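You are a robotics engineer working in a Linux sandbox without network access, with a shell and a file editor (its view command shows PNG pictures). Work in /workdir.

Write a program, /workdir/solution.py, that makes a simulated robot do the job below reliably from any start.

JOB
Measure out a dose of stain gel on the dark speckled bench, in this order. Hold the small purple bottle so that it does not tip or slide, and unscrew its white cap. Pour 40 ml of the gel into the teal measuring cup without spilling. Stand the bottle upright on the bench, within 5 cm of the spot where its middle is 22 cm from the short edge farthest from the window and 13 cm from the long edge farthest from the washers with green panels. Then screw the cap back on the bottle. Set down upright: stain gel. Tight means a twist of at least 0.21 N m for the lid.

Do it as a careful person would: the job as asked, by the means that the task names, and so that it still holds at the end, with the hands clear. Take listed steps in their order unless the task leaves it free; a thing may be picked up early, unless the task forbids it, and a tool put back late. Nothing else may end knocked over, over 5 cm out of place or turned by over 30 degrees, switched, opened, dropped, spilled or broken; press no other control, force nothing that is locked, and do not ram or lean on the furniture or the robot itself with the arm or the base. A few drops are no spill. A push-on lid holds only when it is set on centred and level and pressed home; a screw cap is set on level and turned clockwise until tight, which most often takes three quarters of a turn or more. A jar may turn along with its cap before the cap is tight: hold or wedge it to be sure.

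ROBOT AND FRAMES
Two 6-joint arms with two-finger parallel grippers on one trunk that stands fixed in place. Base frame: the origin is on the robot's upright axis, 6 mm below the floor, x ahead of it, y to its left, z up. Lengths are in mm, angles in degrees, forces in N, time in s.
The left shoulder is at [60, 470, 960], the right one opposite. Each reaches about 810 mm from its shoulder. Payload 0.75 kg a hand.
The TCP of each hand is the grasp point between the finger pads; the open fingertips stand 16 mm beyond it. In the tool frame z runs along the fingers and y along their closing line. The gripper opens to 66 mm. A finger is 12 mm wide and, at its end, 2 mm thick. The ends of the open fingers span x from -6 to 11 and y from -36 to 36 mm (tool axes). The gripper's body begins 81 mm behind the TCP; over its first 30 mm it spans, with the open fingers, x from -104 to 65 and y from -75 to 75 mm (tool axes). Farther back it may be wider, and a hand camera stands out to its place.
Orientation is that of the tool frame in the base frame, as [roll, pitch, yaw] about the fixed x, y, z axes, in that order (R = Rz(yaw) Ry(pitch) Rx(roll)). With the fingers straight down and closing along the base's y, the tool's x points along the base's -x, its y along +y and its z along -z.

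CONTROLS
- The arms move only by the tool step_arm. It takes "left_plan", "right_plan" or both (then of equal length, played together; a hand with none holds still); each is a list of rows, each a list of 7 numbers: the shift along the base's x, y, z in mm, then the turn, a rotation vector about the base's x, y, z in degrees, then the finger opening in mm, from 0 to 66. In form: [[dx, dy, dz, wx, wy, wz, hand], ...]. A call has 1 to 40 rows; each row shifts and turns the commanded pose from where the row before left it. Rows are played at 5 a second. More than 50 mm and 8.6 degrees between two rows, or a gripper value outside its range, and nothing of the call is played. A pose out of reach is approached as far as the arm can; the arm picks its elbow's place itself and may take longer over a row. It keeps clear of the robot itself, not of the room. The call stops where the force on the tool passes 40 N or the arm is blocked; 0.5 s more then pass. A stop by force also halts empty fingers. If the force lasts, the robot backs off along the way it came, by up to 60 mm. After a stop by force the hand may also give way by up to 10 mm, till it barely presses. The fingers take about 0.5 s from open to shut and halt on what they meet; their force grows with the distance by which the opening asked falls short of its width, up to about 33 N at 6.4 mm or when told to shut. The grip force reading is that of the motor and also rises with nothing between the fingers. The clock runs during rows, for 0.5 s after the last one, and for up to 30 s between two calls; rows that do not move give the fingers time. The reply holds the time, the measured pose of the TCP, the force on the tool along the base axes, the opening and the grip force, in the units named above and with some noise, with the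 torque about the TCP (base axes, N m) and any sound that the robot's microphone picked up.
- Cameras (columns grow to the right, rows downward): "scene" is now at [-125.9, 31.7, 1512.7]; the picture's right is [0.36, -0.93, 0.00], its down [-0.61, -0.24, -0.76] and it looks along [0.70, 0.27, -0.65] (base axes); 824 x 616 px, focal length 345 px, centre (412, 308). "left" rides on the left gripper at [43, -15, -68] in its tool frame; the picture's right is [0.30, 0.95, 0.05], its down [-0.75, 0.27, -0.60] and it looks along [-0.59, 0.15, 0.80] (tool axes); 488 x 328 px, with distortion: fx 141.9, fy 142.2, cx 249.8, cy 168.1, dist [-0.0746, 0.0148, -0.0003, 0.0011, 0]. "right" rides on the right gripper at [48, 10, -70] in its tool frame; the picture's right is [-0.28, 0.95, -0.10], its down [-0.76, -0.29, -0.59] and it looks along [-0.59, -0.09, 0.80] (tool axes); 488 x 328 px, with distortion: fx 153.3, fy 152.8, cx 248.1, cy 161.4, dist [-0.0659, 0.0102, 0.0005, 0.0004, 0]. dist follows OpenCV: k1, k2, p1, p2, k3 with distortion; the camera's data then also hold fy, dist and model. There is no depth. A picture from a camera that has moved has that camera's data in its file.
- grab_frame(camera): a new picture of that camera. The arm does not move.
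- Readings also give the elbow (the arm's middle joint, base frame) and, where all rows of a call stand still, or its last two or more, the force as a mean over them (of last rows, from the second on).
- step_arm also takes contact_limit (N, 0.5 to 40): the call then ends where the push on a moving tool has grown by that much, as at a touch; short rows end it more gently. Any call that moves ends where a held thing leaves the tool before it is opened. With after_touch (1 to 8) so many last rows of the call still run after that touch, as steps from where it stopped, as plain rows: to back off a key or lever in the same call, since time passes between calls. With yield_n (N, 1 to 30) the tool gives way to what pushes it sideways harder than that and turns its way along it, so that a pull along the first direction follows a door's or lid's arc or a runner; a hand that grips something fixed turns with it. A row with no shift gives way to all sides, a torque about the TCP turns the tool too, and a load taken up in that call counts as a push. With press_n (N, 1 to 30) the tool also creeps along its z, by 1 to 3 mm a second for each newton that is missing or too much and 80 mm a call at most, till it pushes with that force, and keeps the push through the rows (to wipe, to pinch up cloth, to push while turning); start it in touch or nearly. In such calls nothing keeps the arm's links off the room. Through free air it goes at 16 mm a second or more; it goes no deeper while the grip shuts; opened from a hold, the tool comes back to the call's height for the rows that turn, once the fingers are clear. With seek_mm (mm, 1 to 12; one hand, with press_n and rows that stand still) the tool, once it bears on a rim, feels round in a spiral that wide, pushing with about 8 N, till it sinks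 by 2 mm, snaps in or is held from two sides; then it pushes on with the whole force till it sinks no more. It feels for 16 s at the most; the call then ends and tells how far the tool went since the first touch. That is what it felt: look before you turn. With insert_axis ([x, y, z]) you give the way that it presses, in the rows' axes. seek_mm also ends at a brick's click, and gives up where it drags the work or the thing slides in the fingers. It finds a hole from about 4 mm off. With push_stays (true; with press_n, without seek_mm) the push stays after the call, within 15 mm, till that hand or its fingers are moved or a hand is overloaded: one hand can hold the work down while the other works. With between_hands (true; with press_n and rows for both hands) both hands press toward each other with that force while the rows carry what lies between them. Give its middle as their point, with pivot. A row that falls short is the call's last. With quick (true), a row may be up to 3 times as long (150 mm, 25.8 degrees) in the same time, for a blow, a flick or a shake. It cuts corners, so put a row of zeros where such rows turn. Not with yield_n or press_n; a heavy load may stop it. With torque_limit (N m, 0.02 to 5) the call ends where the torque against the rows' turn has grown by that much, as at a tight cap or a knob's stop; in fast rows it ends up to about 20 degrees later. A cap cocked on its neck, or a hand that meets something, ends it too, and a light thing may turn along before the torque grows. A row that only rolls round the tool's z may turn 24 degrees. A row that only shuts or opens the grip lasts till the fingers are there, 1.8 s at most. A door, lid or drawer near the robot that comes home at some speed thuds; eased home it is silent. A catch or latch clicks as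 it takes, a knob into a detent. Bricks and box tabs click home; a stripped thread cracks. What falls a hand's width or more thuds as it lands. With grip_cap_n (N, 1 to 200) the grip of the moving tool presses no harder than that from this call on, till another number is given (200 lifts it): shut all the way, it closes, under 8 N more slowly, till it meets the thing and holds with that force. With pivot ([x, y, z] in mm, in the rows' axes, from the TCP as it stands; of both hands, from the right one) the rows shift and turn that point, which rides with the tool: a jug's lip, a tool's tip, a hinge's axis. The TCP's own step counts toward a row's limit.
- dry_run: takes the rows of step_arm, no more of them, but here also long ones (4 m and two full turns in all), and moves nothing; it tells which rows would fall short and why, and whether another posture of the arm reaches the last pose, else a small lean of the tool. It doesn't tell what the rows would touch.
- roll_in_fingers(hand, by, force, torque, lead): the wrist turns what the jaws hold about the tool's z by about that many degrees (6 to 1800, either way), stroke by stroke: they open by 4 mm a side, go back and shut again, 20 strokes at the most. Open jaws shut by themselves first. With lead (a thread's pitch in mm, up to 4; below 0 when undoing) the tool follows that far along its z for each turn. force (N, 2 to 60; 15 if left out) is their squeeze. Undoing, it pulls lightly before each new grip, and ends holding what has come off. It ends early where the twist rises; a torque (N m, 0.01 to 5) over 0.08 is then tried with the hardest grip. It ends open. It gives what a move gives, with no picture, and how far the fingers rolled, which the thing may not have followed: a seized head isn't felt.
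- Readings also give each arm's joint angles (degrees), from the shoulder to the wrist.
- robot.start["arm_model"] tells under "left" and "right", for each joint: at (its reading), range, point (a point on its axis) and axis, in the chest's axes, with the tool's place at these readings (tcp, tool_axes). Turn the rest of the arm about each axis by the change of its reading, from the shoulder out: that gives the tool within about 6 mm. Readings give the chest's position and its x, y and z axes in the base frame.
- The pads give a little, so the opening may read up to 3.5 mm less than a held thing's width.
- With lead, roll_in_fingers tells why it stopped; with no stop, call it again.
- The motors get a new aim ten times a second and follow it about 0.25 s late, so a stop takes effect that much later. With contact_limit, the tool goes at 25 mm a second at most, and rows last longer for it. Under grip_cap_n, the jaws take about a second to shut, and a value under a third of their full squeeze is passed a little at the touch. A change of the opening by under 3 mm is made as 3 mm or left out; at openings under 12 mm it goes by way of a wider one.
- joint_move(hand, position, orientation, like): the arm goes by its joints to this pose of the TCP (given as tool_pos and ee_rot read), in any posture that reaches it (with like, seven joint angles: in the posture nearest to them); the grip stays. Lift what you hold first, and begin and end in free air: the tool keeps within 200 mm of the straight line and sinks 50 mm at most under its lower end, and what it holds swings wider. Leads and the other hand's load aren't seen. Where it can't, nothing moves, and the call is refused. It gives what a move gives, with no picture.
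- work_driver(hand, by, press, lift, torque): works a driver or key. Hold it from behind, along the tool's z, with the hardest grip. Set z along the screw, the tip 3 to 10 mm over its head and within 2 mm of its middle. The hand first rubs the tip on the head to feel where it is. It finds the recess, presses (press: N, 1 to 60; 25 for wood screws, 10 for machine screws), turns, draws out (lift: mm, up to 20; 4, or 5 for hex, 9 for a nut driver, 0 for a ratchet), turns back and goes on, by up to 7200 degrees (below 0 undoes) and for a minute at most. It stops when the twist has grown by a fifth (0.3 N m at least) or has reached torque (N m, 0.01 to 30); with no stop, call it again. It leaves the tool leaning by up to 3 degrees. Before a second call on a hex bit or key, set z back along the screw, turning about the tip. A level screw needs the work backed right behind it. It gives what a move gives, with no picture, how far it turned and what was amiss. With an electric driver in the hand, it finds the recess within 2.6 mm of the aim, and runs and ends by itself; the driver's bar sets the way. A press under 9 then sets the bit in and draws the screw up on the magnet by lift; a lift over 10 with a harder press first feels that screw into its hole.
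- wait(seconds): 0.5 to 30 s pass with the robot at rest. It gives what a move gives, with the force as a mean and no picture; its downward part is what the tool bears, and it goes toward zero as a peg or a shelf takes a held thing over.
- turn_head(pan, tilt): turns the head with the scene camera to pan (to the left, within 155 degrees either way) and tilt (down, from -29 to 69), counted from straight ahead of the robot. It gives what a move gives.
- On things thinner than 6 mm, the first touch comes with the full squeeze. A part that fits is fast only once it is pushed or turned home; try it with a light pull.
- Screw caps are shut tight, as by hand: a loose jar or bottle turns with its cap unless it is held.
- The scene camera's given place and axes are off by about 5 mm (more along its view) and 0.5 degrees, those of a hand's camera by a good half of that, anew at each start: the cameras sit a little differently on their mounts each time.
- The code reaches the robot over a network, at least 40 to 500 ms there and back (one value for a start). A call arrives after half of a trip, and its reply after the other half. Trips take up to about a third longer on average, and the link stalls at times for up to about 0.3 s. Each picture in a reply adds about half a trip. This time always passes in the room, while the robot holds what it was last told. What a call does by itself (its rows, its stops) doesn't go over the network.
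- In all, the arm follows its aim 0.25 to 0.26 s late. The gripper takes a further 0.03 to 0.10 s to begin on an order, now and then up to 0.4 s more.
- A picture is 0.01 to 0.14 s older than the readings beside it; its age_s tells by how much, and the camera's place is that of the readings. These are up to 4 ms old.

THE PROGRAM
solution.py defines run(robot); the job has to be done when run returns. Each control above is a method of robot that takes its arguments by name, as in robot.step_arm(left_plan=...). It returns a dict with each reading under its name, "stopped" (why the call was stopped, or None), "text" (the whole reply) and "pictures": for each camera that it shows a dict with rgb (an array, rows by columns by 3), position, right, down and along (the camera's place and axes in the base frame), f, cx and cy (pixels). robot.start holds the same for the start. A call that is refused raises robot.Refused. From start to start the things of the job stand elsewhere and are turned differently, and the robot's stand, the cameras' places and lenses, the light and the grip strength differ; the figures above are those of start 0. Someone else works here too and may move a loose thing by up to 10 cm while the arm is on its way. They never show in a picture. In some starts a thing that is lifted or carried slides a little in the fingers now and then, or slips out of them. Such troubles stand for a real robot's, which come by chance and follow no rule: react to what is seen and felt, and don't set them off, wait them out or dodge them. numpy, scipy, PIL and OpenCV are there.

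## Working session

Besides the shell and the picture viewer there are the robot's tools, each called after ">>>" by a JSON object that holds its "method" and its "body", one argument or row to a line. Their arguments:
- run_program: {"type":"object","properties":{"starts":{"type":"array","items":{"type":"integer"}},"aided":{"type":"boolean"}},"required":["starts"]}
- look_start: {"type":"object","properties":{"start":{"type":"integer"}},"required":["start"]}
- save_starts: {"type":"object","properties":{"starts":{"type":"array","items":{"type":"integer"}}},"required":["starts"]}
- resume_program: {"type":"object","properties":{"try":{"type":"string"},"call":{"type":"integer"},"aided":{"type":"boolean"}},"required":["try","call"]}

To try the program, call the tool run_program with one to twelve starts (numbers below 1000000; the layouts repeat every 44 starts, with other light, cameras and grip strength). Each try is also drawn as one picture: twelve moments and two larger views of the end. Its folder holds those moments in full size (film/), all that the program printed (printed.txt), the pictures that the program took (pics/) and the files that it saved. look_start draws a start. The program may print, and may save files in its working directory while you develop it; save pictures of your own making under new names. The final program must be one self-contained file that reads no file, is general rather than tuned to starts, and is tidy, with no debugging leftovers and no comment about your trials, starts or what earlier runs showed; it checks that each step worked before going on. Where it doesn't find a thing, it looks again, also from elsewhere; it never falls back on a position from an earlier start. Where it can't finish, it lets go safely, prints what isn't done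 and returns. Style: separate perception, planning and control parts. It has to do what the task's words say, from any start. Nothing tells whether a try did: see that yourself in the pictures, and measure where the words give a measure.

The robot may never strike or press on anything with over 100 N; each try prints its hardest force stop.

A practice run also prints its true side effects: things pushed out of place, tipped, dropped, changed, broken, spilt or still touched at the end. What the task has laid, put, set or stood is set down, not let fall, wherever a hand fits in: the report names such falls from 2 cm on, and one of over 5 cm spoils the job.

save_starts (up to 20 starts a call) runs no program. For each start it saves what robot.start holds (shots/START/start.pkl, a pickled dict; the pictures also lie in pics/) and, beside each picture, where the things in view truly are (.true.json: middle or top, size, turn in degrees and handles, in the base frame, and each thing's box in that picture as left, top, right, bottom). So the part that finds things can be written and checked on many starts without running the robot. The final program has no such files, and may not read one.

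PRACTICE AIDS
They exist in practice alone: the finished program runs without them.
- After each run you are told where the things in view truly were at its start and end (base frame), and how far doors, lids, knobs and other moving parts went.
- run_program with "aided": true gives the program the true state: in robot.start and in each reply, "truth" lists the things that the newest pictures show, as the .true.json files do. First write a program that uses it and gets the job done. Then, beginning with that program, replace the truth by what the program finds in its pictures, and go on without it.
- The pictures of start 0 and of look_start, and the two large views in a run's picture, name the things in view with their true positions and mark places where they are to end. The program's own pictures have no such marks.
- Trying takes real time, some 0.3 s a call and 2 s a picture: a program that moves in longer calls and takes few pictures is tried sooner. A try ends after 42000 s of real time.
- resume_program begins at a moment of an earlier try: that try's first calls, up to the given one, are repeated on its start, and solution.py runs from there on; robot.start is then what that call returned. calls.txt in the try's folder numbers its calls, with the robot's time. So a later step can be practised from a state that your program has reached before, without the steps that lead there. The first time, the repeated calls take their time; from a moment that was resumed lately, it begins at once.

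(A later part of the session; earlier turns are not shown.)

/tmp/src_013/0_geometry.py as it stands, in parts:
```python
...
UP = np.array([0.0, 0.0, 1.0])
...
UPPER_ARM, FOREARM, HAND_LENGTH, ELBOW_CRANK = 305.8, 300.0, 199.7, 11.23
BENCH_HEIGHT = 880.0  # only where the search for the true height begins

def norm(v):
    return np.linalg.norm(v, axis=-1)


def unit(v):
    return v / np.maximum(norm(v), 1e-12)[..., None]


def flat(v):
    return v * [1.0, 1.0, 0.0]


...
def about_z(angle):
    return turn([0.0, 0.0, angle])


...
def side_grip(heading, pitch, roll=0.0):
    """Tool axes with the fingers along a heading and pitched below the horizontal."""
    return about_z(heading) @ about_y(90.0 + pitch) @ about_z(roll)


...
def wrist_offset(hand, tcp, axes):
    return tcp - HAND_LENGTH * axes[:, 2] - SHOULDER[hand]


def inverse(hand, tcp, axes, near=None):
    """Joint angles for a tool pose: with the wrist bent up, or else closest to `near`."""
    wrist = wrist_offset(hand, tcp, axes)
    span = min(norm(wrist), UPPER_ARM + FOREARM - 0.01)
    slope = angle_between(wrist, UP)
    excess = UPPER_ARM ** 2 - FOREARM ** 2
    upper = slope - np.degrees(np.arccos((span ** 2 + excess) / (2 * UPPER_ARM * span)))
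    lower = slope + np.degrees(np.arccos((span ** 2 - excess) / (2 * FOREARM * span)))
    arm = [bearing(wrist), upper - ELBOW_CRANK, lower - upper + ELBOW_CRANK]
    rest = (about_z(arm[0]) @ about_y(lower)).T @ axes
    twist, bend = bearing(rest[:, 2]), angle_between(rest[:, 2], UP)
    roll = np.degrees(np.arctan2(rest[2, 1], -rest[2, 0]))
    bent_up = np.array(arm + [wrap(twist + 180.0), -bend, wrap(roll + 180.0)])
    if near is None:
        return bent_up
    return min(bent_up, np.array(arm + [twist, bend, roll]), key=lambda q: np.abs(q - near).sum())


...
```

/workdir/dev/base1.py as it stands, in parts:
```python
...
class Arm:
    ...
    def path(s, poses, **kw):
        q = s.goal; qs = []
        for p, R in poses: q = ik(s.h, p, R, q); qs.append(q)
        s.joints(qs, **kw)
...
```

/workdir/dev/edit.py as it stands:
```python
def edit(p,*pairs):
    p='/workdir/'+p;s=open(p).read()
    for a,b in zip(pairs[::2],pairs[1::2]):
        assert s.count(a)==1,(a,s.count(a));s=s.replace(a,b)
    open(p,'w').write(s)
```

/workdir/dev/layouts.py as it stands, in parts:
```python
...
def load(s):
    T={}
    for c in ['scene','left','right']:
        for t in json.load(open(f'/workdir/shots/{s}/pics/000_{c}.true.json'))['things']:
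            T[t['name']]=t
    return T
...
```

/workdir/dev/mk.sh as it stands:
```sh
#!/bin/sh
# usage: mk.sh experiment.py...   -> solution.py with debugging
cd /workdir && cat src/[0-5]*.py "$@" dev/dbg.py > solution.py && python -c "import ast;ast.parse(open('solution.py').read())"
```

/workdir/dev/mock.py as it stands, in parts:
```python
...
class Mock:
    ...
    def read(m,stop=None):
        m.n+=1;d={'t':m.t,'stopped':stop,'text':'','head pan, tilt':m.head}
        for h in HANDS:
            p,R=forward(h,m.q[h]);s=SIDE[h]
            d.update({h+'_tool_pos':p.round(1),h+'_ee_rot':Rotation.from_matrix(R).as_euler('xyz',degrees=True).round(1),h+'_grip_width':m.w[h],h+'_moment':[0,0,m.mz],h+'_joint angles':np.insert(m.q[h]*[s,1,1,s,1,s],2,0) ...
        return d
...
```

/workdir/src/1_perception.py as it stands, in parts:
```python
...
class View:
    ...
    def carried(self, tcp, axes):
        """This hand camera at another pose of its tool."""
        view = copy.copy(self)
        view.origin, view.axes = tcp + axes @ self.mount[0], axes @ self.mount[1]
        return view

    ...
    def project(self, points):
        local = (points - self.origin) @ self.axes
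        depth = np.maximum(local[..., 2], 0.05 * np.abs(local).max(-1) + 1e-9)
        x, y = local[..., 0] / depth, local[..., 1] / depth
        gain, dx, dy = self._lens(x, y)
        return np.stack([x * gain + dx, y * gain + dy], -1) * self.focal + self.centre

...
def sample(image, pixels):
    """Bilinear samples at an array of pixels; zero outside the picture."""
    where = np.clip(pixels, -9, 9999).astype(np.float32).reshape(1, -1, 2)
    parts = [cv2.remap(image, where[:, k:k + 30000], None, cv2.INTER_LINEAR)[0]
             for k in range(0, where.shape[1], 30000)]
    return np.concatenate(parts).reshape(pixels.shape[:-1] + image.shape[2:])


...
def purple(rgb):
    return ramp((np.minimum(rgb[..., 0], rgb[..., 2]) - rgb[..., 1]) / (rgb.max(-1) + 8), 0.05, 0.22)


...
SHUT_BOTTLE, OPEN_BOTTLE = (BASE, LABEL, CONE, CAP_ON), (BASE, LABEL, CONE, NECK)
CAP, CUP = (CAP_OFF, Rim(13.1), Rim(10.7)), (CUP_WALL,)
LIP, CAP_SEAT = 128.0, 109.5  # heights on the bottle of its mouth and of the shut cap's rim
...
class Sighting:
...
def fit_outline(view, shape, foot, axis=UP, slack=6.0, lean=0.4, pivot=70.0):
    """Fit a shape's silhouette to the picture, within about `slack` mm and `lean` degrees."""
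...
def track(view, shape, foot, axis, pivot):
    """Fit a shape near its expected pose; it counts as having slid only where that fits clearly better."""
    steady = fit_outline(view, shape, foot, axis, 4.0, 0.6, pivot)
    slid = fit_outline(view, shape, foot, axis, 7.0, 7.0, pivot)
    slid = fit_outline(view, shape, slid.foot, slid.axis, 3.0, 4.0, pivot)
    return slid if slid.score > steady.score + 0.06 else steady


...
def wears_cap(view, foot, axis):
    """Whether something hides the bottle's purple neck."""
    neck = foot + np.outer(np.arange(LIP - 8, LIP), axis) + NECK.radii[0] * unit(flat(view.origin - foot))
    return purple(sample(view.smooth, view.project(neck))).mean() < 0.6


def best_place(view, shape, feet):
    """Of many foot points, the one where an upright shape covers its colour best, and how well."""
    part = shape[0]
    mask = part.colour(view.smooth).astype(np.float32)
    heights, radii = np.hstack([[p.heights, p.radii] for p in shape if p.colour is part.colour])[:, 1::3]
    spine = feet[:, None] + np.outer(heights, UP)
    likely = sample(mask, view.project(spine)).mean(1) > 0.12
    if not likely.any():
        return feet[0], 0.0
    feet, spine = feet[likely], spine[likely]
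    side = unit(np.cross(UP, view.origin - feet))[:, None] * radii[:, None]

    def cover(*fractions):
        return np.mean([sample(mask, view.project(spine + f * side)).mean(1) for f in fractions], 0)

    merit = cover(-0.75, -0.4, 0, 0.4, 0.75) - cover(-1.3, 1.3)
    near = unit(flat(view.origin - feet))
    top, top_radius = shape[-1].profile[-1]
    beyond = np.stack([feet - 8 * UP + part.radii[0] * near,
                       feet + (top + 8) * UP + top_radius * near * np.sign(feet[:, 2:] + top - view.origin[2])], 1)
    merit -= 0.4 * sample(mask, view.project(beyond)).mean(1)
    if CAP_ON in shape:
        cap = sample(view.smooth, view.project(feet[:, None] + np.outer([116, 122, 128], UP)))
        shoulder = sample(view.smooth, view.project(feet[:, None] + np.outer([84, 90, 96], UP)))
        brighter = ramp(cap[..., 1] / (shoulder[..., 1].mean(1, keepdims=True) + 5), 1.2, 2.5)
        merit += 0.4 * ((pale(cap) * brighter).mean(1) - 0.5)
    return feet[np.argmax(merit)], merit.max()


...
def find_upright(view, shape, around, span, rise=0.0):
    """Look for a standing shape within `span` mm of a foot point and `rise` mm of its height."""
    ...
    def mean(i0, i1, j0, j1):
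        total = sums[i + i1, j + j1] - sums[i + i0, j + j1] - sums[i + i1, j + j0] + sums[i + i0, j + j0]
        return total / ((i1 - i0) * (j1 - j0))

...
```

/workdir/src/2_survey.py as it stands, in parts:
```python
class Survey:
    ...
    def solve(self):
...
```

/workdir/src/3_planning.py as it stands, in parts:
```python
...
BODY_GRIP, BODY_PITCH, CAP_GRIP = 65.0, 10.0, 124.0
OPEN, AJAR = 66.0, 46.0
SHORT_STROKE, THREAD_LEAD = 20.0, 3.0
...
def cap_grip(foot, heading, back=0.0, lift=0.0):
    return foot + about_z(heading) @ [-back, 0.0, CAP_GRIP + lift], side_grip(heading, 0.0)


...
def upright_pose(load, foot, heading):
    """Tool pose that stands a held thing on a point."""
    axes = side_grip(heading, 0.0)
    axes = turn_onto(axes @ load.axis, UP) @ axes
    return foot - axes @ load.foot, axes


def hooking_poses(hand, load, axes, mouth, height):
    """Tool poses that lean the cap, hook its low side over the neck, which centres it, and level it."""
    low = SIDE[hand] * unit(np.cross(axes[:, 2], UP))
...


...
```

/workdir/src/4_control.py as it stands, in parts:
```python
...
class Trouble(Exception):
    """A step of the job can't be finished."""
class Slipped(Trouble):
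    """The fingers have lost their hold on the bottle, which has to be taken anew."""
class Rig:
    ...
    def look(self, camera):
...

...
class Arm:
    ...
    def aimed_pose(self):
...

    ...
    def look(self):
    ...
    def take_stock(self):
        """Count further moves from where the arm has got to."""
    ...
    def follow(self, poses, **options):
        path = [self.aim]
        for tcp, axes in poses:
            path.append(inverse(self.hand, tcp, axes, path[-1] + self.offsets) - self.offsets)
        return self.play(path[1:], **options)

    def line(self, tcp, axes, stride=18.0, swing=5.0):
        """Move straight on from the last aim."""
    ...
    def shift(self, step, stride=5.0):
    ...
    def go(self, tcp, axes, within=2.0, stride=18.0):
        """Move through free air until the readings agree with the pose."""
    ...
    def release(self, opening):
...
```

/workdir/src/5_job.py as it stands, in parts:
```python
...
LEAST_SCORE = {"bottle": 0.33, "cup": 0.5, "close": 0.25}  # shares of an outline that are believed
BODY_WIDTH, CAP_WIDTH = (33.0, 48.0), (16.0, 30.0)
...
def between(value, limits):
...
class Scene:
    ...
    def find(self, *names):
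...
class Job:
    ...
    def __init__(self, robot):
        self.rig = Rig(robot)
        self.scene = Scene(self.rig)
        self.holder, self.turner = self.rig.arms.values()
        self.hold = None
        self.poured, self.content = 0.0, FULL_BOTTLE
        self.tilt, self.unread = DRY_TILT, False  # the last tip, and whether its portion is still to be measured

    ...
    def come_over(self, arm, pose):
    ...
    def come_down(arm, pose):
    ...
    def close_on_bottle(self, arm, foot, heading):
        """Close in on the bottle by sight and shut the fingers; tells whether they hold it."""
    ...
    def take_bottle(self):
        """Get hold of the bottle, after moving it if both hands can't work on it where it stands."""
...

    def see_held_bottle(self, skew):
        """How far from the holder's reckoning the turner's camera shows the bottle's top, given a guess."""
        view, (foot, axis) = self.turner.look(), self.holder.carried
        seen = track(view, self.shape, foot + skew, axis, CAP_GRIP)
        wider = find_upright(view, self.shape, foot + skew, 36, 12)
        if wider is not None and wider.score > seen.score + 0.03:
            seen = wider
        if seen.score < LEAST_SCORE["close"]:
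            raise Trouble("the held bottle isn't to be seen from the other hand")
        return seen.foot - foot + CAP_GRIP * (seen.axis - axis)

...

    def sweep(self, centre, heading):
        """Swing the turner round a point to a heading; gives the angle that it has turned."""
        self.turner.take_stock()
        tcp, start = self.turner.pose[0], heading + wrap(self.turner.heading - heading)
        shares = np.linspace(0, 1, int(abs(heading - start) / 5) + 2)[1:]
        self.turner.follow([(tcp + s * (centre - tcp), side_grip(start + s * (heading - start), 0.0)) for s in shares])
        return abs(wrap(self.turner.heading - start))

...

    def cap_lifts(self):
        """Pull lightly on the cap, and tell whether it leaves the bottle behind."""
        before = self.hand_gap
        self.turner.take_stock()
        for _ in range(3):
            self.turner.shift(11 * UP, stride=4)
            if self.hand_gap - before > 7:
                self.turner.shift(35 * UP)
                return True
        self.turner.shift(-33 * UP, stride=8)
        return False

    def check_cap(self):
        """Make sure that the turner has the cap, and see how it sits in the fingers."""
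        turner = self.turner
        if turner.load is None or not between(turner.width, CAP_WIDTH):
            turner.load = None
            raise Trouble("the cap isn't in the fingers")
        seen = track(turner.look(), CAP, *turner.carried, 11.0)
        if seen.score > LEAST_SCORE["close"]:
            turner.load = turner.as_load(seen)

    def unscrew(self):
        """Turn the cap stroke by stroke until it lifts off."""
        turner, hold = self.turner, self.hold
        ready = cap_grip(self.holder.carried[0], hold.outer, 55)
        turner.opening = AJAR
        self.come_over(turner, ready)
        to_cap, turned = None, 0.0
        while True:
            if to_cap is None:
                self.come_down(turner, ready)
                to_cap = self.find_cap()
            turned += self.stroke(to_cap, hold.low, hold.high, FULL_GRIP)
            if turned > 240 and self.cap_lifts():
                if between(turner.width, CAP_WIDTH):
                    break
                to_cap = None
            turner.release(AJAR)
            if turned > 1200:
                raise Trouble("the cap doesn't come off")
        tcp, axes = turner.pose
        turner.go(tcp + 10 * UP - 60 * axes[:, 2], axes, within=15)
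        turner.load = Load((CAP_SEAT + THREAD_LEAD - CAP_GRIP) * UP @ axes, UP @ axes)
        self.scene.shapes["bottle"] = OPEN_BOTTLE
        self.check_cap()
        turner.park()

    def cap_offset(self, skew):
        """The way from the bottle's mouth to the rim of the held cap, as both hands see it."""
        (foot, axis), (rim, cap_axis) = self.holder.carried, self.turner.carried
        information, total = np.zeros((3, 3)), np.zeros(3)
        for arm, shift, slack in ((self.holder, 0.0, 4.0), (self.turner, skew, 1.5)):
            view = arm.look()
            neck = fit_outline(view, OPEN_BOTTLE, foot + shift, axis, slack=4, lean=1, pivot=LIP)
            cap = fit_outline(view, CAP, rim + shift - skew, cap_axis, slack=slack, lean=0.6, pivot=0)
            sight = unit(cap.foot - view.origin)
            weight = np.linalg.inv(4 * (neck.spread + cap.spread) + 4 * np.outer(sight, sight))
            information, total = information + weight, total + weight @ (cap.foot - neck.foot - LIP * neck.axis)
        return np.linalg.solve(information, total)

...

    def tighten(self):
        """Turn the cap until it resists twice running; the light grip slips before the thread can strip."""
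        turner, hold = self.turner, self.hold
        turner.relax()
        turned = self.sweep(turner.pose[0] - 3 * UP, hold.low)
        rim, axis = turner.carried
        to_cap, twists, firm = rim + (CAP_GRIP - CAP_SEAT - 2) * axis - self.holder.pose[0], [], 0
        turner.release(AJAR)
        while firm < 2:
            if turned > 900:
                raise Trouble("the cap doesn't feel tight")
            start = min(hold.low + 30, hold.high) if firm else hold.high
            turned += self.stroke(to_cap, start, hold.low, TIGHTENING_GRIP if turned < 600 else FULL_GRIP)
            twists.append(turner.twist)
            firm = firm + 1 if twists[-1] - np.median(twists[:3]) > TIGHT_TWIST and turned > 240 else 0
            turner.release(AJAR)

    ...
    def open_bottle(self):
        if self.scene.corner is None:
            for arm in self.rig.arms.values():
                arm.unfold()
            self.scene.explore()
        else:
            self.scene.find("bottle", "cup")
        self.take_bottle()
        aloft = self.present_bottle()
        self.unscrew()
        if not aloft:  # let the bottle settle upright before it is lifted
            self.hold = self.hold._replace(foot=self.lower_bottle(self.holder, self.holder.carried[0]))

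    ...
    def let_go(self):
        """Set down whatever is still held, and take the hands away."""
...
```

```bash
cd /workdir; cat dev/edit.py; cat > /tmp/ed.py <<'E'
import sys; sys.path.insert(0,'/workdir/dev')
from edit import edit
import re
def cut(fn,a,b,new):
    s=open('/workdir/'+fn).read();i=s.index(a);j=s.index(b,i);open('/workdir/'+fn,'w').write(s[:i]+new+s[j:])
E
cat /tmp/ed.py | sed -n '3,$p' >> dev/edit.py
cd dev; python - <<'E'
from edit import *
edit('src/1_perception.py','''def best_place(view''','''def hangs_from(view, cap):
    """Whether the bottle's shoulder shows right under the middle of the cap."""
    shoulder = cap - np.outer(np.arange(21, 29), UP)
    return purple(sample(view.smooth, view.project(shoulder))).mean() > 0.5


def sight_cap_and_neck(bottle_view, cap_view, bottle, cap, skew):
    """The way from the bottle's mouth to the cap's rim, seen from the hands that hold them, and the arms' skew."""
    (foot, axis), (rim, cap_axis) = bottle, cap
    own_neck = fit_outline(bottle_view, OPEN_BOTTLE, foot, axis, slack=4, lean=1, pivot=LIP)
    own_cap = fit_outline(cap_view, CAP, rim, cap_axis, slack=1.5, lean=0.6, pivot=0)

    def way(neck, cap):
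        return cap.foot - neck.foot - LIP * neck.axis

    fits = []
    for depth in (0, -7, 7, -14, 14):
        guess = foot + skew + depth * unit(flat(rim - cap_view.origin))
        far_neck = fit_outline(cap_view, OPEN_BOTTLE, guess, axis, slack=4, lean=1, pivot=LIP)
        guess = own_neck.foot + LIP * own_neck.axis + way(far_neck, own_cap)
        far_cap = fit_outline(bottle_view, CAP, guess, cap_axis, slack=4, lean=0.6, pivot=0)
        fits.append((far_neck.score + far_cap.score - 0.004 * abs(depth), far_neck, far_cap))
    _, far_neck, far_cap = max(fits, key=lambda fit: fit[0])
    information, total = np.zeros((3, 3)), np.zeros(3)
    for view, neck, cap in ((bottle_view, own_neck, far_cap), (cap_view, far_neck, own_cap)):
        sight = unit(cap.foot - view.origin)
        weight = np.linalg.inv(neck.spread + cap.spread + np.outer(sight, sight))
        information, total = information + weight, total + weight @ way(neck, cap)
    offset = np.linalg.solve(information, total)
    return offset, rim - offset - foot - LIP * axis


def best_place(view''')
cut('src/5_job.py','    def see_held_bottle','    def sweep','''    def see_held_bottle(self):
        """Note how far from the holder's reckoning the turner's camera shows the bottle's top."""
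        view, (foot, axis) = self.turner.look(), self.holder.carried
        seen = track(view, SHUT_BOTTLE, foot + self.skew, axis, CAP_GRIP)
        wider = find_upright(view, SHUT_BOTTLE, foot + self.skew, 36, 12)
        if wider is not None and wider.score > seen.score + 0.03:
            seen = wider
        if seen.score < LEAST_SCORE["close"]:
            raise Trouble("the held bottle isn't to be seen from the other hand")
        if not wears_cap(view, seen.foot, seen.axis):
            raise Trouble("the cap isn't on the bottle")
        self.skew = seen.foot - foot + CAP_GRIP * (seen.axis - axis)

    def on_bottle(self, height):
        """A point on the held bottle's axis, by the turner's reckoning."""
        foot, axis = self.holder.carried
        return foot + self.skew + height * axis

    def find_cap(self):
        """Bring the turner's open fingers round the cap by sight; gives the way from the holder to the cap."""
        for _ in range(4):
            self.see_held_bottle()
            if norm(self.on_bottle(CAP_GRIP) - self.turner.pose[0]) < 6:
                break
            self.turner.go(self.on_bottle(CAP_GRIP), side_grip(self.hold.outer, 0.0), within=3, stride=10)
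        return self.on_bottle(CAP_GRIP) - self.holder.pose[0]

''')
cut('src/5_job.py','    def cap_lifts','    def check_cap','''    def cap_lifts(self):
        """Pull lightly on the cap, and tell whether the hands part."""
        before = self.hand_gap
        self.turner.take_stock()
        for _ in range(3):
            self.turner.shift(11 * UP, stride=4)
            if self.hand_gap - before > 7:
                self.turner.shift(40 * UP)
                return True
        self.turner.shift(-33 * UP, stride=8)
        return False

    def cap_comes_off(self, to_cap):
        """After the hands have parted, tell whether the turner has the cap alone; else put things back."""
        holder, turner = self.holder, self.turner
        if not between(turner.width, CAP_WIDTH):
            return False
        if not hangs_from(turner.look(), turner.pose[0]):
            return True
        holder.release(OPEN)
        turner.go(self.hold.foot + BODY_GRIP * UP + to_cap, turner.pose[1], within=4, stride=6)
        if not self.close_on_bottle(holder, self.hold.foot, self.hold.heading):
            raise Slipped("the bottle slipped in the fingers")
        return False

''')
edit('src/5_job.py','''                if between(turner.width, CAP_WIDTH):
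                    break
''','''                if self.cap_comes_off(to_cap):
                    break
''','''        self.hold = None
''','''        self.hold, self.skew = None, np.zeros(3)  # skew: by how much the two arms' reckonings differ
''')
cut('src/5_job.py','    def cap_offset','    def tighten','''    def cap_offset(self):
        """The way from the bottle's mouth to the rim of the held cap."""
        holder, turner = self.holder, self.turner
        offset, self.skew = sight_cap_and_neck(holder.look(), turner.look(), holder.carried, turner.carried, self.skew)
        return offset

    def centre_cap(self, heading):
        """Bring the cap over the neck by sight; gives what is left of its offset, and the level tool axes."""
        turner = self.turner
        tcp, axes = upright_pose(turner.load, self.on_bottle(LIP + 20), heading)
        turner.go(tcp, axes, within=4, stride=8)
        offset = self.cap_offset()
        for _ in range(6):
            if norm((offset - 11 * UP) @ about_z(heading) / [1.3, 2.5, 10.0]) < 1:
                break
            turner.take_stock()
            turner.line(turner.pose[0] - offset + 11 * UP, axes, stride=4)
            offset = self.cap_offset()
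        return offset, axes

    def seat_cap(self):
        """Set the cap on the neck, and make sure that it has sunk to the thread and hides it."""
        holder, turner = self.holder, self.turner
        heading = min(self.hold.outer + SHORT_STROKE, self.hold.high)
        ready = cap_grip(self.on_bottle(0), heading, 50, 45)
        self.come_over(turner, ready)
        self.come_down(turner, ready)
        for _ in range(6):
            self.check_cap()
            offset, axes = self.centre_cap(heading)
            mouth = turner.aimed_pose[0] + axes @ turner.load.foot - offset
            for pose in hooking_poses(turner.hand, turner.load, axes, mouth, offset[2]):
                turner.line(*pose, stride=1.5, swing=2)
            offset = turner.carried[0] - self.on_bottle(LIP)
            if offset[2] < -9 and norm(flat(offset)) < 12 and wears_cap(turner.look(), self.on_bottle(0), holder.carried[1]):
                self.scene.shapes["bottle"] = SHUT_BOTTLE
                return
            turner.shift(55 * UP)
            turner.go(*ready, within=6)
        raise Trouble("the cap doesn't go onto the neck")

''')
edit('src/0_geometry.py','''def inverse(hand''','''def within_reach(hand, tcp, axes):
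    """The pose, drawn toward the shoulder if the arm can't stretch that far."""
    wrist = wrist_offset(hand, tcp, axes)
    return tcp - unit(wrist) * max(norm(wrist) - LONGEST_SPAN, 0.0), axes


def inverse(hand''','''BENCH_HEIGHT =''','''LONGEST_SPAN = 598.0  # from the shoulder to the wrist
BENCH_HEIGHT =''')
edit('src/4_control.py','''        for tcp, axes in poses:
            path.append(inverse(self.hand, tcp, axes, path[-1] + self.offsets) - self.offsets)''','''        for pose in poses:
            path.append(inverse(self.hand, *within_reach(self.hand, *pose), path[-1] + self.offsets) - self.offsets)''')
E
cd ..; cat src/2_survey.py; python - <<'E'
import pickle,glob,numpy as np
np.set_printoptions(precision=1,suppress=True,linewidth=200)
for f in sorted(glob.glob('/workdir/runs/019*/survey.pkl')):
    S=pickle.load(open(f,'rb'));print(f[23:26],*[S['state'][S['slots'][k]] for k in S['slots'] if 'joints' in str(k) or 'offs' in str(k)])
E
```

```text
def edit(p,*pairs):
    p='/workdir/'+p;s=open(p).read()
    for a,b in zip(pairs[::2],pairs[1::2]):
        assert s.count(a)==1,(a,s.count(a));s=s.replace(a,b)
    open(p,'w').write(s)


class Survey:
    """Joint offsets, camera mounts, room heading and bench height that suit the pictures best."""

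    def __init__(self):
        self.slots, self.clues = {}, {}
        self.state, self.guess, self.doubt = np.zeros((3, 0))
        for hand in HANDS:
            self.declare(hand, np.zeros(12), [2.0] * 3 + [0.25] * 3 + [1.5, 1.0, 1.0, 4.0, 2.5, 5.0])
        self.declare("scene", np.zeros(6), [4.0, 4.0, 7.0] + [0.4] * 3)
        self.declare("heading", [0.0], [360.0])
        self.declare("height", [BENCH_HEIGHT], [30.0])

    def declare(self, name, guess, doubt):
        self.slots[name] = len(self.state) + np.arange(len(guess))
        self.state, self.guess = np.append(self.state, guess), np.append(self.guess, guess)
        self.doubt = np.append(self.doubt, doubt)

    def __getitem__(self, name):
        return self.state[self.slots[name]]

    def __setitem__(self, name, value):
        self.state[self.slots[name]] = value

    @property
    def room(self):
        return about_z(self["heading"][0])

    @property
    def height(self):
        return self["height"][0]

    def place(self, name):
        return np.append(self[name], self.height) if name in self.slots else None

    def offsets(self, hand):
        return self[hand][6:]

    @staticmethod
    def camera(view, errors):
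        origin, axes = view.mount
        origin, axes = origin + axes @ errors[:3], axes @ turn(errors[3:6])
        if view.joints is None:
            return origin, axes
        tcp, tool = forward(view.name, view.joints + errors[6:12])
        return tcp + tool @ origin, tool @ axes

    def correct(self, view):
        view.origin, view.axes = self.camera(view, self[view.name])
        return view

    def _note(self, key, names, miss, spread):
        whiten = np.linalg.inv(np.linalg.cholesky(spread))
        self.clues[key] = np.concatenate([self.slots[name] for name in names]), lambda x: whiten @ miss(x)

    def note_lines(self, view, doubt):
        """Use the room's straight edges in a view whose axes are known to about `doubt` degrees."""
        trials = np.random.default_rng(0).normal(size=(int(100 + 20 * doubt ** 3), 3)) * doubt
        normals, noise = self.correct(view).lines()
        correction, spread = room_alignment(normals @ view.axes.T, noise, self.room, trials)
        seen = self.room.T @ correction @ view.axes

        def miss(x):
            return turn_vector(about_z(x[-1]) @ seen @ self.camera(view, x)[1].T)

        self._note((view, "lines"), [view.name, "heading"], miss, 4 * spread + np.diag([0.3, 0.3, 0.7]) ** 2)

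    def note_thing(self, view, name, sighting, moved=False):
        """Use a sighting of a thing on the bench; one that has been moved gets a new place."""
        if moved or name not in self.slots:
            self.declare(name, sighting.foot[:2], [100.0, 100.0])
        seen = (sighting.foot - view.origin) @ view.axes

        def miss(x):
            origin, axes = self.camera(view, x)
            return origin + axes @ seen - x[-3:]

        self._note((view, name), [view.name, name, "height"], miss, 4 * sighting.spread + np.eye(3))

    def solve(self):
        for _ in range(3):
            linear = []
            for index, miss in self.clues.values():
                x = self.state[index]
                now = miss(x)
                slopes = np.zeros((3, len(self.state)))
                slopes[:, index] = np.transpose([(miss(x + d) - now) / 0.01 for d in 0.01 * np.eye(len(x))])
                linear.append((now, slopes))
            misses, slopes = (np.array(column) for column in zip(*linear))
            step = np.zeros(len(self.state))
            for _ in range(15):
                trust = 1 / (1 + norm(misses + slopes @ step) ** 2 / 6)
                information = np.einsum("c,cki,ckj->ij", trust, slopes, slopes) + np.diag(self.doubt ** -2.0)
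                pull = (self.guess - self.state) / self.doubt ** 2 - np.einsum("c,cki,ck->i", trust, slopes, misses)
                step = np.linalg.solve(information, pull)
            self.state = self.state + step
11/
12/
14/
15/
28/
3/s
35/
42/
5/s
7/s
8/s
9/s
```

```bash
cd /workdir/dev; python - <<'E'
from edit import *
edit('src/0_geometry.py','598.0','599.0')
edit('src/5_job.py','''        else:
            self.scene.find("bottle", "cup")
        self.take_bottle()''','''        else:
            self.let_go()
            self.scene.find("bottle", "cup")
        self.take_bottle()''','''            if offset[2] < -9 and norm(flat(offset)) < 12 and wears_cap(turner.look(), self.on_bottle(0), holder.carried[1]):
''','''            sunk = offset[2] < -9 and norm(flat(offset)) < 12
            if sunk and wears_cap(turner.look(), self.on_bottle(0), holder.carried[1]):
''')
E
cat mock.py | cut -c1-220; time python mock.py 42 2>&1 | tail -5 | cut -c1-200
```

```text
import os;os.environ['OMP_NUM_THREADS']=os.environ['OPENBLAS_NUM_THREADS']='1'
from lib import *
import lib,traceback,copy
from t_plan import world
cv2.setNumThreads(1)
class Refused(Exception): pass
class Mock:
    Refused=Refused
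    def __init__(m,s):
        m.rng=r=np.random.default_rng(s);m.start=st=pickle.load(open(f'/workdir/shots/{s%44}/start.pkl','rb'))
        T,B,m.cup,m.room,m.corner=world(s%44);m.z=B[2];m.tub=(np.r_[T['pod tub']['centre'][:2],m.z] if 'pod tub' in T else m.corner+m.room@[335,400,0])
        m.bot=(B,UP);m.mz=0;m.cap=None;m.ang=0.;m.fill=r.uniform(48,80);m.ml=m.spill=0;m.t=0;m.n=0;m.pics=0;m.head=list(st['head pan, tilt']);m.hit={};m.notes=[]
        m.q={h:read_joints(st,h) for h in HANDS};m.cq=dict(m.q);m.cmd={h:forward(h,m.q[h]) for h in HANDS};m.w={h:66. for h in HANDS};m.held={h:None for h in HANDS}
        m.off={h:r.normal(size=6)*[.7,.5,.5,2,1.2,3] for h in HANDS};m.V={c:View(c,st['pictures'][c],st) for c in ('scene',)+HANDS};m.err={c:r.normal(size=6)*([3,3,5,.3,.3,.3] if c=='scene' else [1.3,1.3,1.8,.2,.2,.2]) f
        m.rays={c:(v.rays(np.stack(np.meshgrid(np.arange(v.rgb.shape[1]),np.arange(v.rgb.shape[0])),-1).reshape(-1,2))@v.axes).astype(np.float32) for c,v in m.V.items()}
        m.tex=cv2.GaussianBlur(r.normal(size=(900,400)),(0,0),.9);m.tex=np.clip(45+110*m.tex,15,140);m.mover=r.random()<.3
    def true(m,h): return forward(h,m.q[h]+m.off[h])
    def read(m,stop=None):
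        m.n+=1;d={'t':m.t,'stopped':stop,'text':'','head pan, tilt':m.head}
        for h in HANDS:
            p,R=forward(h,m.q[h]);s=SIDE[h]
            d.update({h+'_tool_pos':p.round(1),h+'_ee_rot':Rotation.from_matrix(R).as_euler('xyz',degrees=True).round(1),h+'_grip_width':m.w[h],h+'_moment':[0,0,m.mz],h+'_joint angles':np.insert(m.q[h]*[s,1,1,s,1,s],2,0)
        return d
    def wait(m,seconds): m.t+=seconds;return m.read()
    def turn_head(m,pan,tilt): m.head=[pan,tilt];m.t+=1.2;return m.read()
    def settle(m,h,cq):
        m.cq[h]=cq;c=cq+droop(cq)*1.15;m.q[h]=np.clip(m.q[h],c-1.15*PLAY,c+1.15*PLAY)
    def joint_move(m,hand,position,orientation,like):
        s=SIDE[hand];m.cmd[hand]=(np.array(position),Rotation.from_euler('xyz',orientation,degrees=True).as_matrix());m.t+=1.5
        m.settle(hand,inverse(hand,*m.cmd[hand],np.delete(like,2)*[s,1,1,s,1,s]));return m.read()
    def capat(m): return m.cap or (m.bot[0]+(109.5+min(m.ang,380)/120)*m.bot[1],m.bot[1])
    def raise_(m,h,dz):
        p,R=m.true(h);m.q[h]=inverse(h,p+dz*UP,R,m.q[h]+m.off[h])-m.off[h]
    def note(m,k,v):
        if v<m.hit.get(k,(0,))[0]: m.hit[k]=(round(v),m.n)
    def row(m,h,row,torque_limit):
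        assert norm(np.array(row[:3]))<=50 and norm(np.array(row[3:6]))<=8.6
        m.t+=.2;p,R=m.cmd[h];m.cmd[h]=p,R=p+row[:3],turn(row[3:6])@R;cq=inverse(h,p,R,m.cq[h]);R0=m.true(h)[1]
        m.note('span'+h[0],601-norm(wrist_offset(h,p,R)));m.note('lim'+h[0],min(173-abs(cq[3]),173-abs(cq[5]),69-cq[1],cq[4]+104));m.note('jump'+h[0],40-np.abs(cq-m.cq[h]).max())
        if cq[4]*m.cq[h][4]<0: m.note('flip'+h[0],-1)
        m.settle(h,cq);p,R=m.true(h);stop=None
        if row[6]>m.w[h]+1 or (m.held[h] is None and row[6]>5):
            if m.held[h] and m.held[h][0]=='bot':
                m.note('drop',m.z+2-m.bot[0][2]);m.bot=(flat(m.bot[0])+m.z*UP,UP)
            if m.held[h] and m.held[h][0]=='cap' and m.cap: m.note('capdrop',-1)
            m.held[h]=None;m.w[h]=row[6];m.mz=0
        elif m.held[h] is None:
            d=(flat(m.bot[0]-p))@R;z=p[2]-m.bot[0][2];m.w[h]=0
            if norm(d)<12 and z<135:
                m.note('offc'+h[0],5-norm(d));k='bot' if z<90 else 'cap';m.w[h]=41 if k=='bot' else 24
                if k=='bot': m.bot=(m.bot[0]-d[1]*R[:,1],UP)
                o=m.bot if k=='bot' else m.capat();m.held[h]=(k,((o[0]-p)@R)*[1,k=='bot',1],o[1]@R)
        elif m.held[h][0]=='bot':
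            _,f,a=m.held[h];dz=m.z-(p+R@f)[2]
            if dz>0: m.raise_(h,dz);p,R=m.true(h)
            m.bot=(p+R@f,R@a);t=angle_between(m.bot[1],UP)
            if m.cap and t>40:
                out=outflow(m.fill,t)*.09;m.fill-=out
                if norm(flat(m.bot[0]+128*m.bot[1]-m.cup))<20: m.ml+=out
                else: m.spill+=out
        else:
            _,f,a=m.held[h];c=p+R@f;lip=m.bot[0]+128*m.bot[1]
            if m.cap is None:
                m.ang=min(m.ang+turn_vector(R@R0.T)[2],381)
                if m.ang<0:
                    m.ang=0;m.mz=.35
                    if torque_limit: stop='torque'
                dz=m.capat()[0][2]-c[2]
                if m.ang<380 or dz>0: m.raise_(h,dz)
                elif dz<-1: m.cap=(c,R@a);m.inside=True
            else:
                if c[2]>lip[2]: m.inside=False
                elif not m.inside and norm(flat(c-lip))<23:
                    m.inside=norm(flat(c-lip))<1.8
                    if not m.inside: m.raise_(h,lip[2]-c[2]);c[2]=lip[2];m.note('missneck',-norm(flat(c-lip)))
                m.cap=None if m.inside and c[2]<lip[2]-15 else (c,R@a)
        p,R=m.true(h);S=hand_spheres(h,m.w[h]);o=OTHER[h];po,Ro=m.true(o);So=hand_spheres(o,m.w[o])
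        if m.held[h] is None or m.held[h][0]=='cap':
            if m.bot[1][2]>.98 and p[2]>m.bot[0][2]: m.note('bottle'+h[0],clearance(S,p,R,np.vstack([posts_at(m.bot[0],22,80),posts_at(m.bot[0],11,128)]))+8)
        m.note('bench'+h[0],((p+S[:,:3]@R.T)[:,2]-S[:,3]).min()-m.z)
        if m.held[h] and m.held[h][0]=='bot': S=np.vstack([S,bottle_spheres(Load(*m.held[h][1:]))])
        m.note('cup'+h[0],clearance(S,p,R,posts_at(m.cup,31,75))-3);m.note('tub'+h[0],clearance(S,p,R,posts_at(m.tub+np.outer([-26,26],m.room[:,0]),62,45)))
        m.note('hands',(norm((p+S[:,:3]@R.T)[:,None]-(po+So[:,:3]@Ro.T))-S[:,3:]-So[:,3]).min())
        if m.mover and norm(p-m.bot[0])<280:
            m.mover=False
            for _ in range(99):
                f=m.bot[0]+about_z(m.rng.uniform(0,360))@[m.rng.uniform(40,100),0,0];u=(f-m.corner)@m.room
                if u[:2].min()>35 and norm(f-m.cup)>85 and norm(f-m.tub)>130: m.bot=(f,UP);m.notes.append('moved');break
        return stop
    def step_arm(m,left_plan=None,right_plan=None,torque_limit=None,**k):
        h='left' if left_plan else 'right';stop=None;assert 0<len(left_plan or right_plan)<=40
        for row in left_plan or right_plan:
            stop=m.row(h,row,torque_limit)
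            if stop: break
        m.t+=.8;return m.read(stop)
    def grab_frame(m,camera):
        v=copy.copy(m.V[camera]);m.t+=.3;m.pics+=1
        if camera=='scene':
            R=about_z(m.head[0])@about_y(m.head[1]);o=np.array([-205,0,1515.])+about_z(m.head[0])@[87,0,0];A=np.column_stack([-R[:,1],-R[:,2],R[:,0]]);v.mount=(o,A);to,tA=Survey.camera(v,m.err[camera])
        else:
            c=v.carried(*forward(camera,m.q[camera]));o,A=c.origin,c.axes;v.joints=m.q[camera];to,tA=Survey.camera(v,np.r_[m.err[camera],m.off[camera]])
        d=dict(m.start['pictures'][camera],position=o,right=A[:,0],down=A[:,1],along=A[:,2],rgb=m.render(to,m.rays[camera]@tA.T.astype(np.float32),v.rgb.shape))
        r=m.read();r['pictures']={camera:d};return r
    def render(m,o,D,shape):
        Dr=D@m.room.astype(np.float32);orr=((o-m.corner)@m.room).astype(np.float32);Dr[Dr==0]=1e-6
        tt=(np.where(Dr>0,np.float32([2600,2200,1700]),np.float32([-2500,-2000,-880]))-orr)/Dr;ax=tt.argmin(1);t=tt.min(1);P=orr+t[:,None]*Dr
        g=(((P+5077)//400).astype(np.int32)@np.int32([1,2,3]))%4*22+50+ax*12;g[(ax==0)&(P[:,0]>0)&(P[:,2]>100)&(abs(P[:,1]-400)<900)]=235
        col=np.repeat(g[:,None],3,1).astype(np.float32)*np.float32([1,.92,.85])
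        for z,lo,hi,c in ((0,[0,0],[1800,800],None),(45,((m.tub-m.corner)@m.room)[:2]-[85,59],((m.tub-m.corner)@m.room)[:2]+[85,59],[5,80,72])):
            tb=(z-orr[2])/Dr[:,2];P=orr[:2]+tb[:,None]*Dr[:,:2];k=np.nonzero((tb>0)&(tb<t)&(P[:,0]>lo[0])&(P[:,1]>lo[1])&(P[:,0]<hi[0])&(P[:,1]<hi[1]))[0];t[k]=tb[k]
            col[k]=c or m.tex[(P[k,0]/2).astype(int),(P[k,1]/2).astype(int)][:,None]*[1,.88,.85]
        def near(c,r):
            e=c-o;L=norm(e);return np.nonzero(D@np.float32(e/L)>np.sqrt(max(1-(r/L)**2,0)))[0]
        def lathe(f,a,parts):
            k=near(f+a*parts[-1][1]/2,parts[-1][1]/2+25);d=D[k].astype(float);e=o-f;ez=e@a;dz=d@a;er=e-ez*a;dr=d-dz[:,None]*a
            for z0,z1,r0,r1,c in parts:
                if z0==z1: roots=[(z0-ez)/dz]
                else:
                    s=(r1-r0)/(z1-z0);b=r0+s*(ez-z0);A=(dr*dr).sum(1)-(s*dz)**2;B=dr@er-b*s*dz;disc=B*B-A*(er@er-b*b);sq=np.sqrt(np.where(disc>0,disc,np.nan));roots=[(-B-sq)/A,(-B+sq)/A]
                for x in roots:
                    z=ez+x*dz;ok=(x>0)&(x<t[k])&((norm(er+x[:,None]*dr)<r0) if z0==z1 else (z>z0)&(z<z1));t[k[ok]]=x[ok];col[k[ok]]=c
        pu=[75,22,70];lv=3+m.ml/2.04
        lathe(*m.bot,[(0,38,22,22,pu),(38,74,22,22,[150,140,110]),(74,80,22,20.1,pu),(80,100,20.1,10.1,pu),(100,128,10.1,10.1,pu)])
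        lathe(*m.capat(),[(0,22,13.1,13.1,[200,195,180]),(22,22,13.1,0,[200,195,180]),(0,0,13.1,0,[70,60,50]),(-.01,-.01,10.7,0,[25,22,20])])
        lathe(m.cup,UP,[(lv,lv,24.8+lv/15,0,[7,19,30] if m.ml>1 else [18,73,70]),(2.5,75,25,29.8,[4,48,42]),(0,75,26.3,31.3,[4,52,46])])
        for h in HANDS:
            p,R=m.true(h);w=m.w[h]/2
            S=[(0,s*(w+r),z,r) for s in(1,-1) for z,r in ((12,3),(5,4),(-4,5),(-15,7),(-30,10),(-50,14))]+([] if norm(p-o)<100 else [(0,0,-115,38),(0,0,-170,38),(-68,0,-105,35)])
            for *c,r in S:
                c=p+R@c;k=near(c,r);k=k[t[k]>norm(c-o)-r/2];t[k]=norm(c-o);col[k]=14
        im=cv2.GaussianBlur(col.reshape(shape),(0,0),.7);return np.clip(im+m.rng.standard_normal(shape,np.float32)*1.2,0,255).astype(np.uint8)
if __name__=='__main__':
    for s in map(int,sys.argv[1:]):
        m=Mock(s);t0=time.time();out=[];lib.print=lambda *a:out.append(' '.join(map(str,a)))
        try: run(m)
        except Exception as e: out.append(repr(e)+' @'+'>'.join(f'{f.name}:{f.lineno}' for f in traceback.extract_tb(e.__traceback__)[2:]))
        print(s,f"t{m.t:.0f} n{m.n} p{m.pics} ml{m.ml:.1f} sp{m.spill:.0f} goal{norm(m.bot[0]-m.corner-m.room@GOAL):.0f} ang{m.ang:.0f}",m.hit or '',*m.notes,*out,f'{time.time()-t0:.0f}s',flush=True)
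42 t464 n298 p82 ml39.9 sp0 goal23 ang0 {'missneck': (-3, 228), 'bottlel': (-1, 229)} moved The cup holds about 40 ml. 30s
real	0m30.769s
user	0m30.111s
sys	0m0.646s
```

```bash
cd /workdir; sh dev/mk.sh; python -c "import solution"
```

```text
(no output)
```

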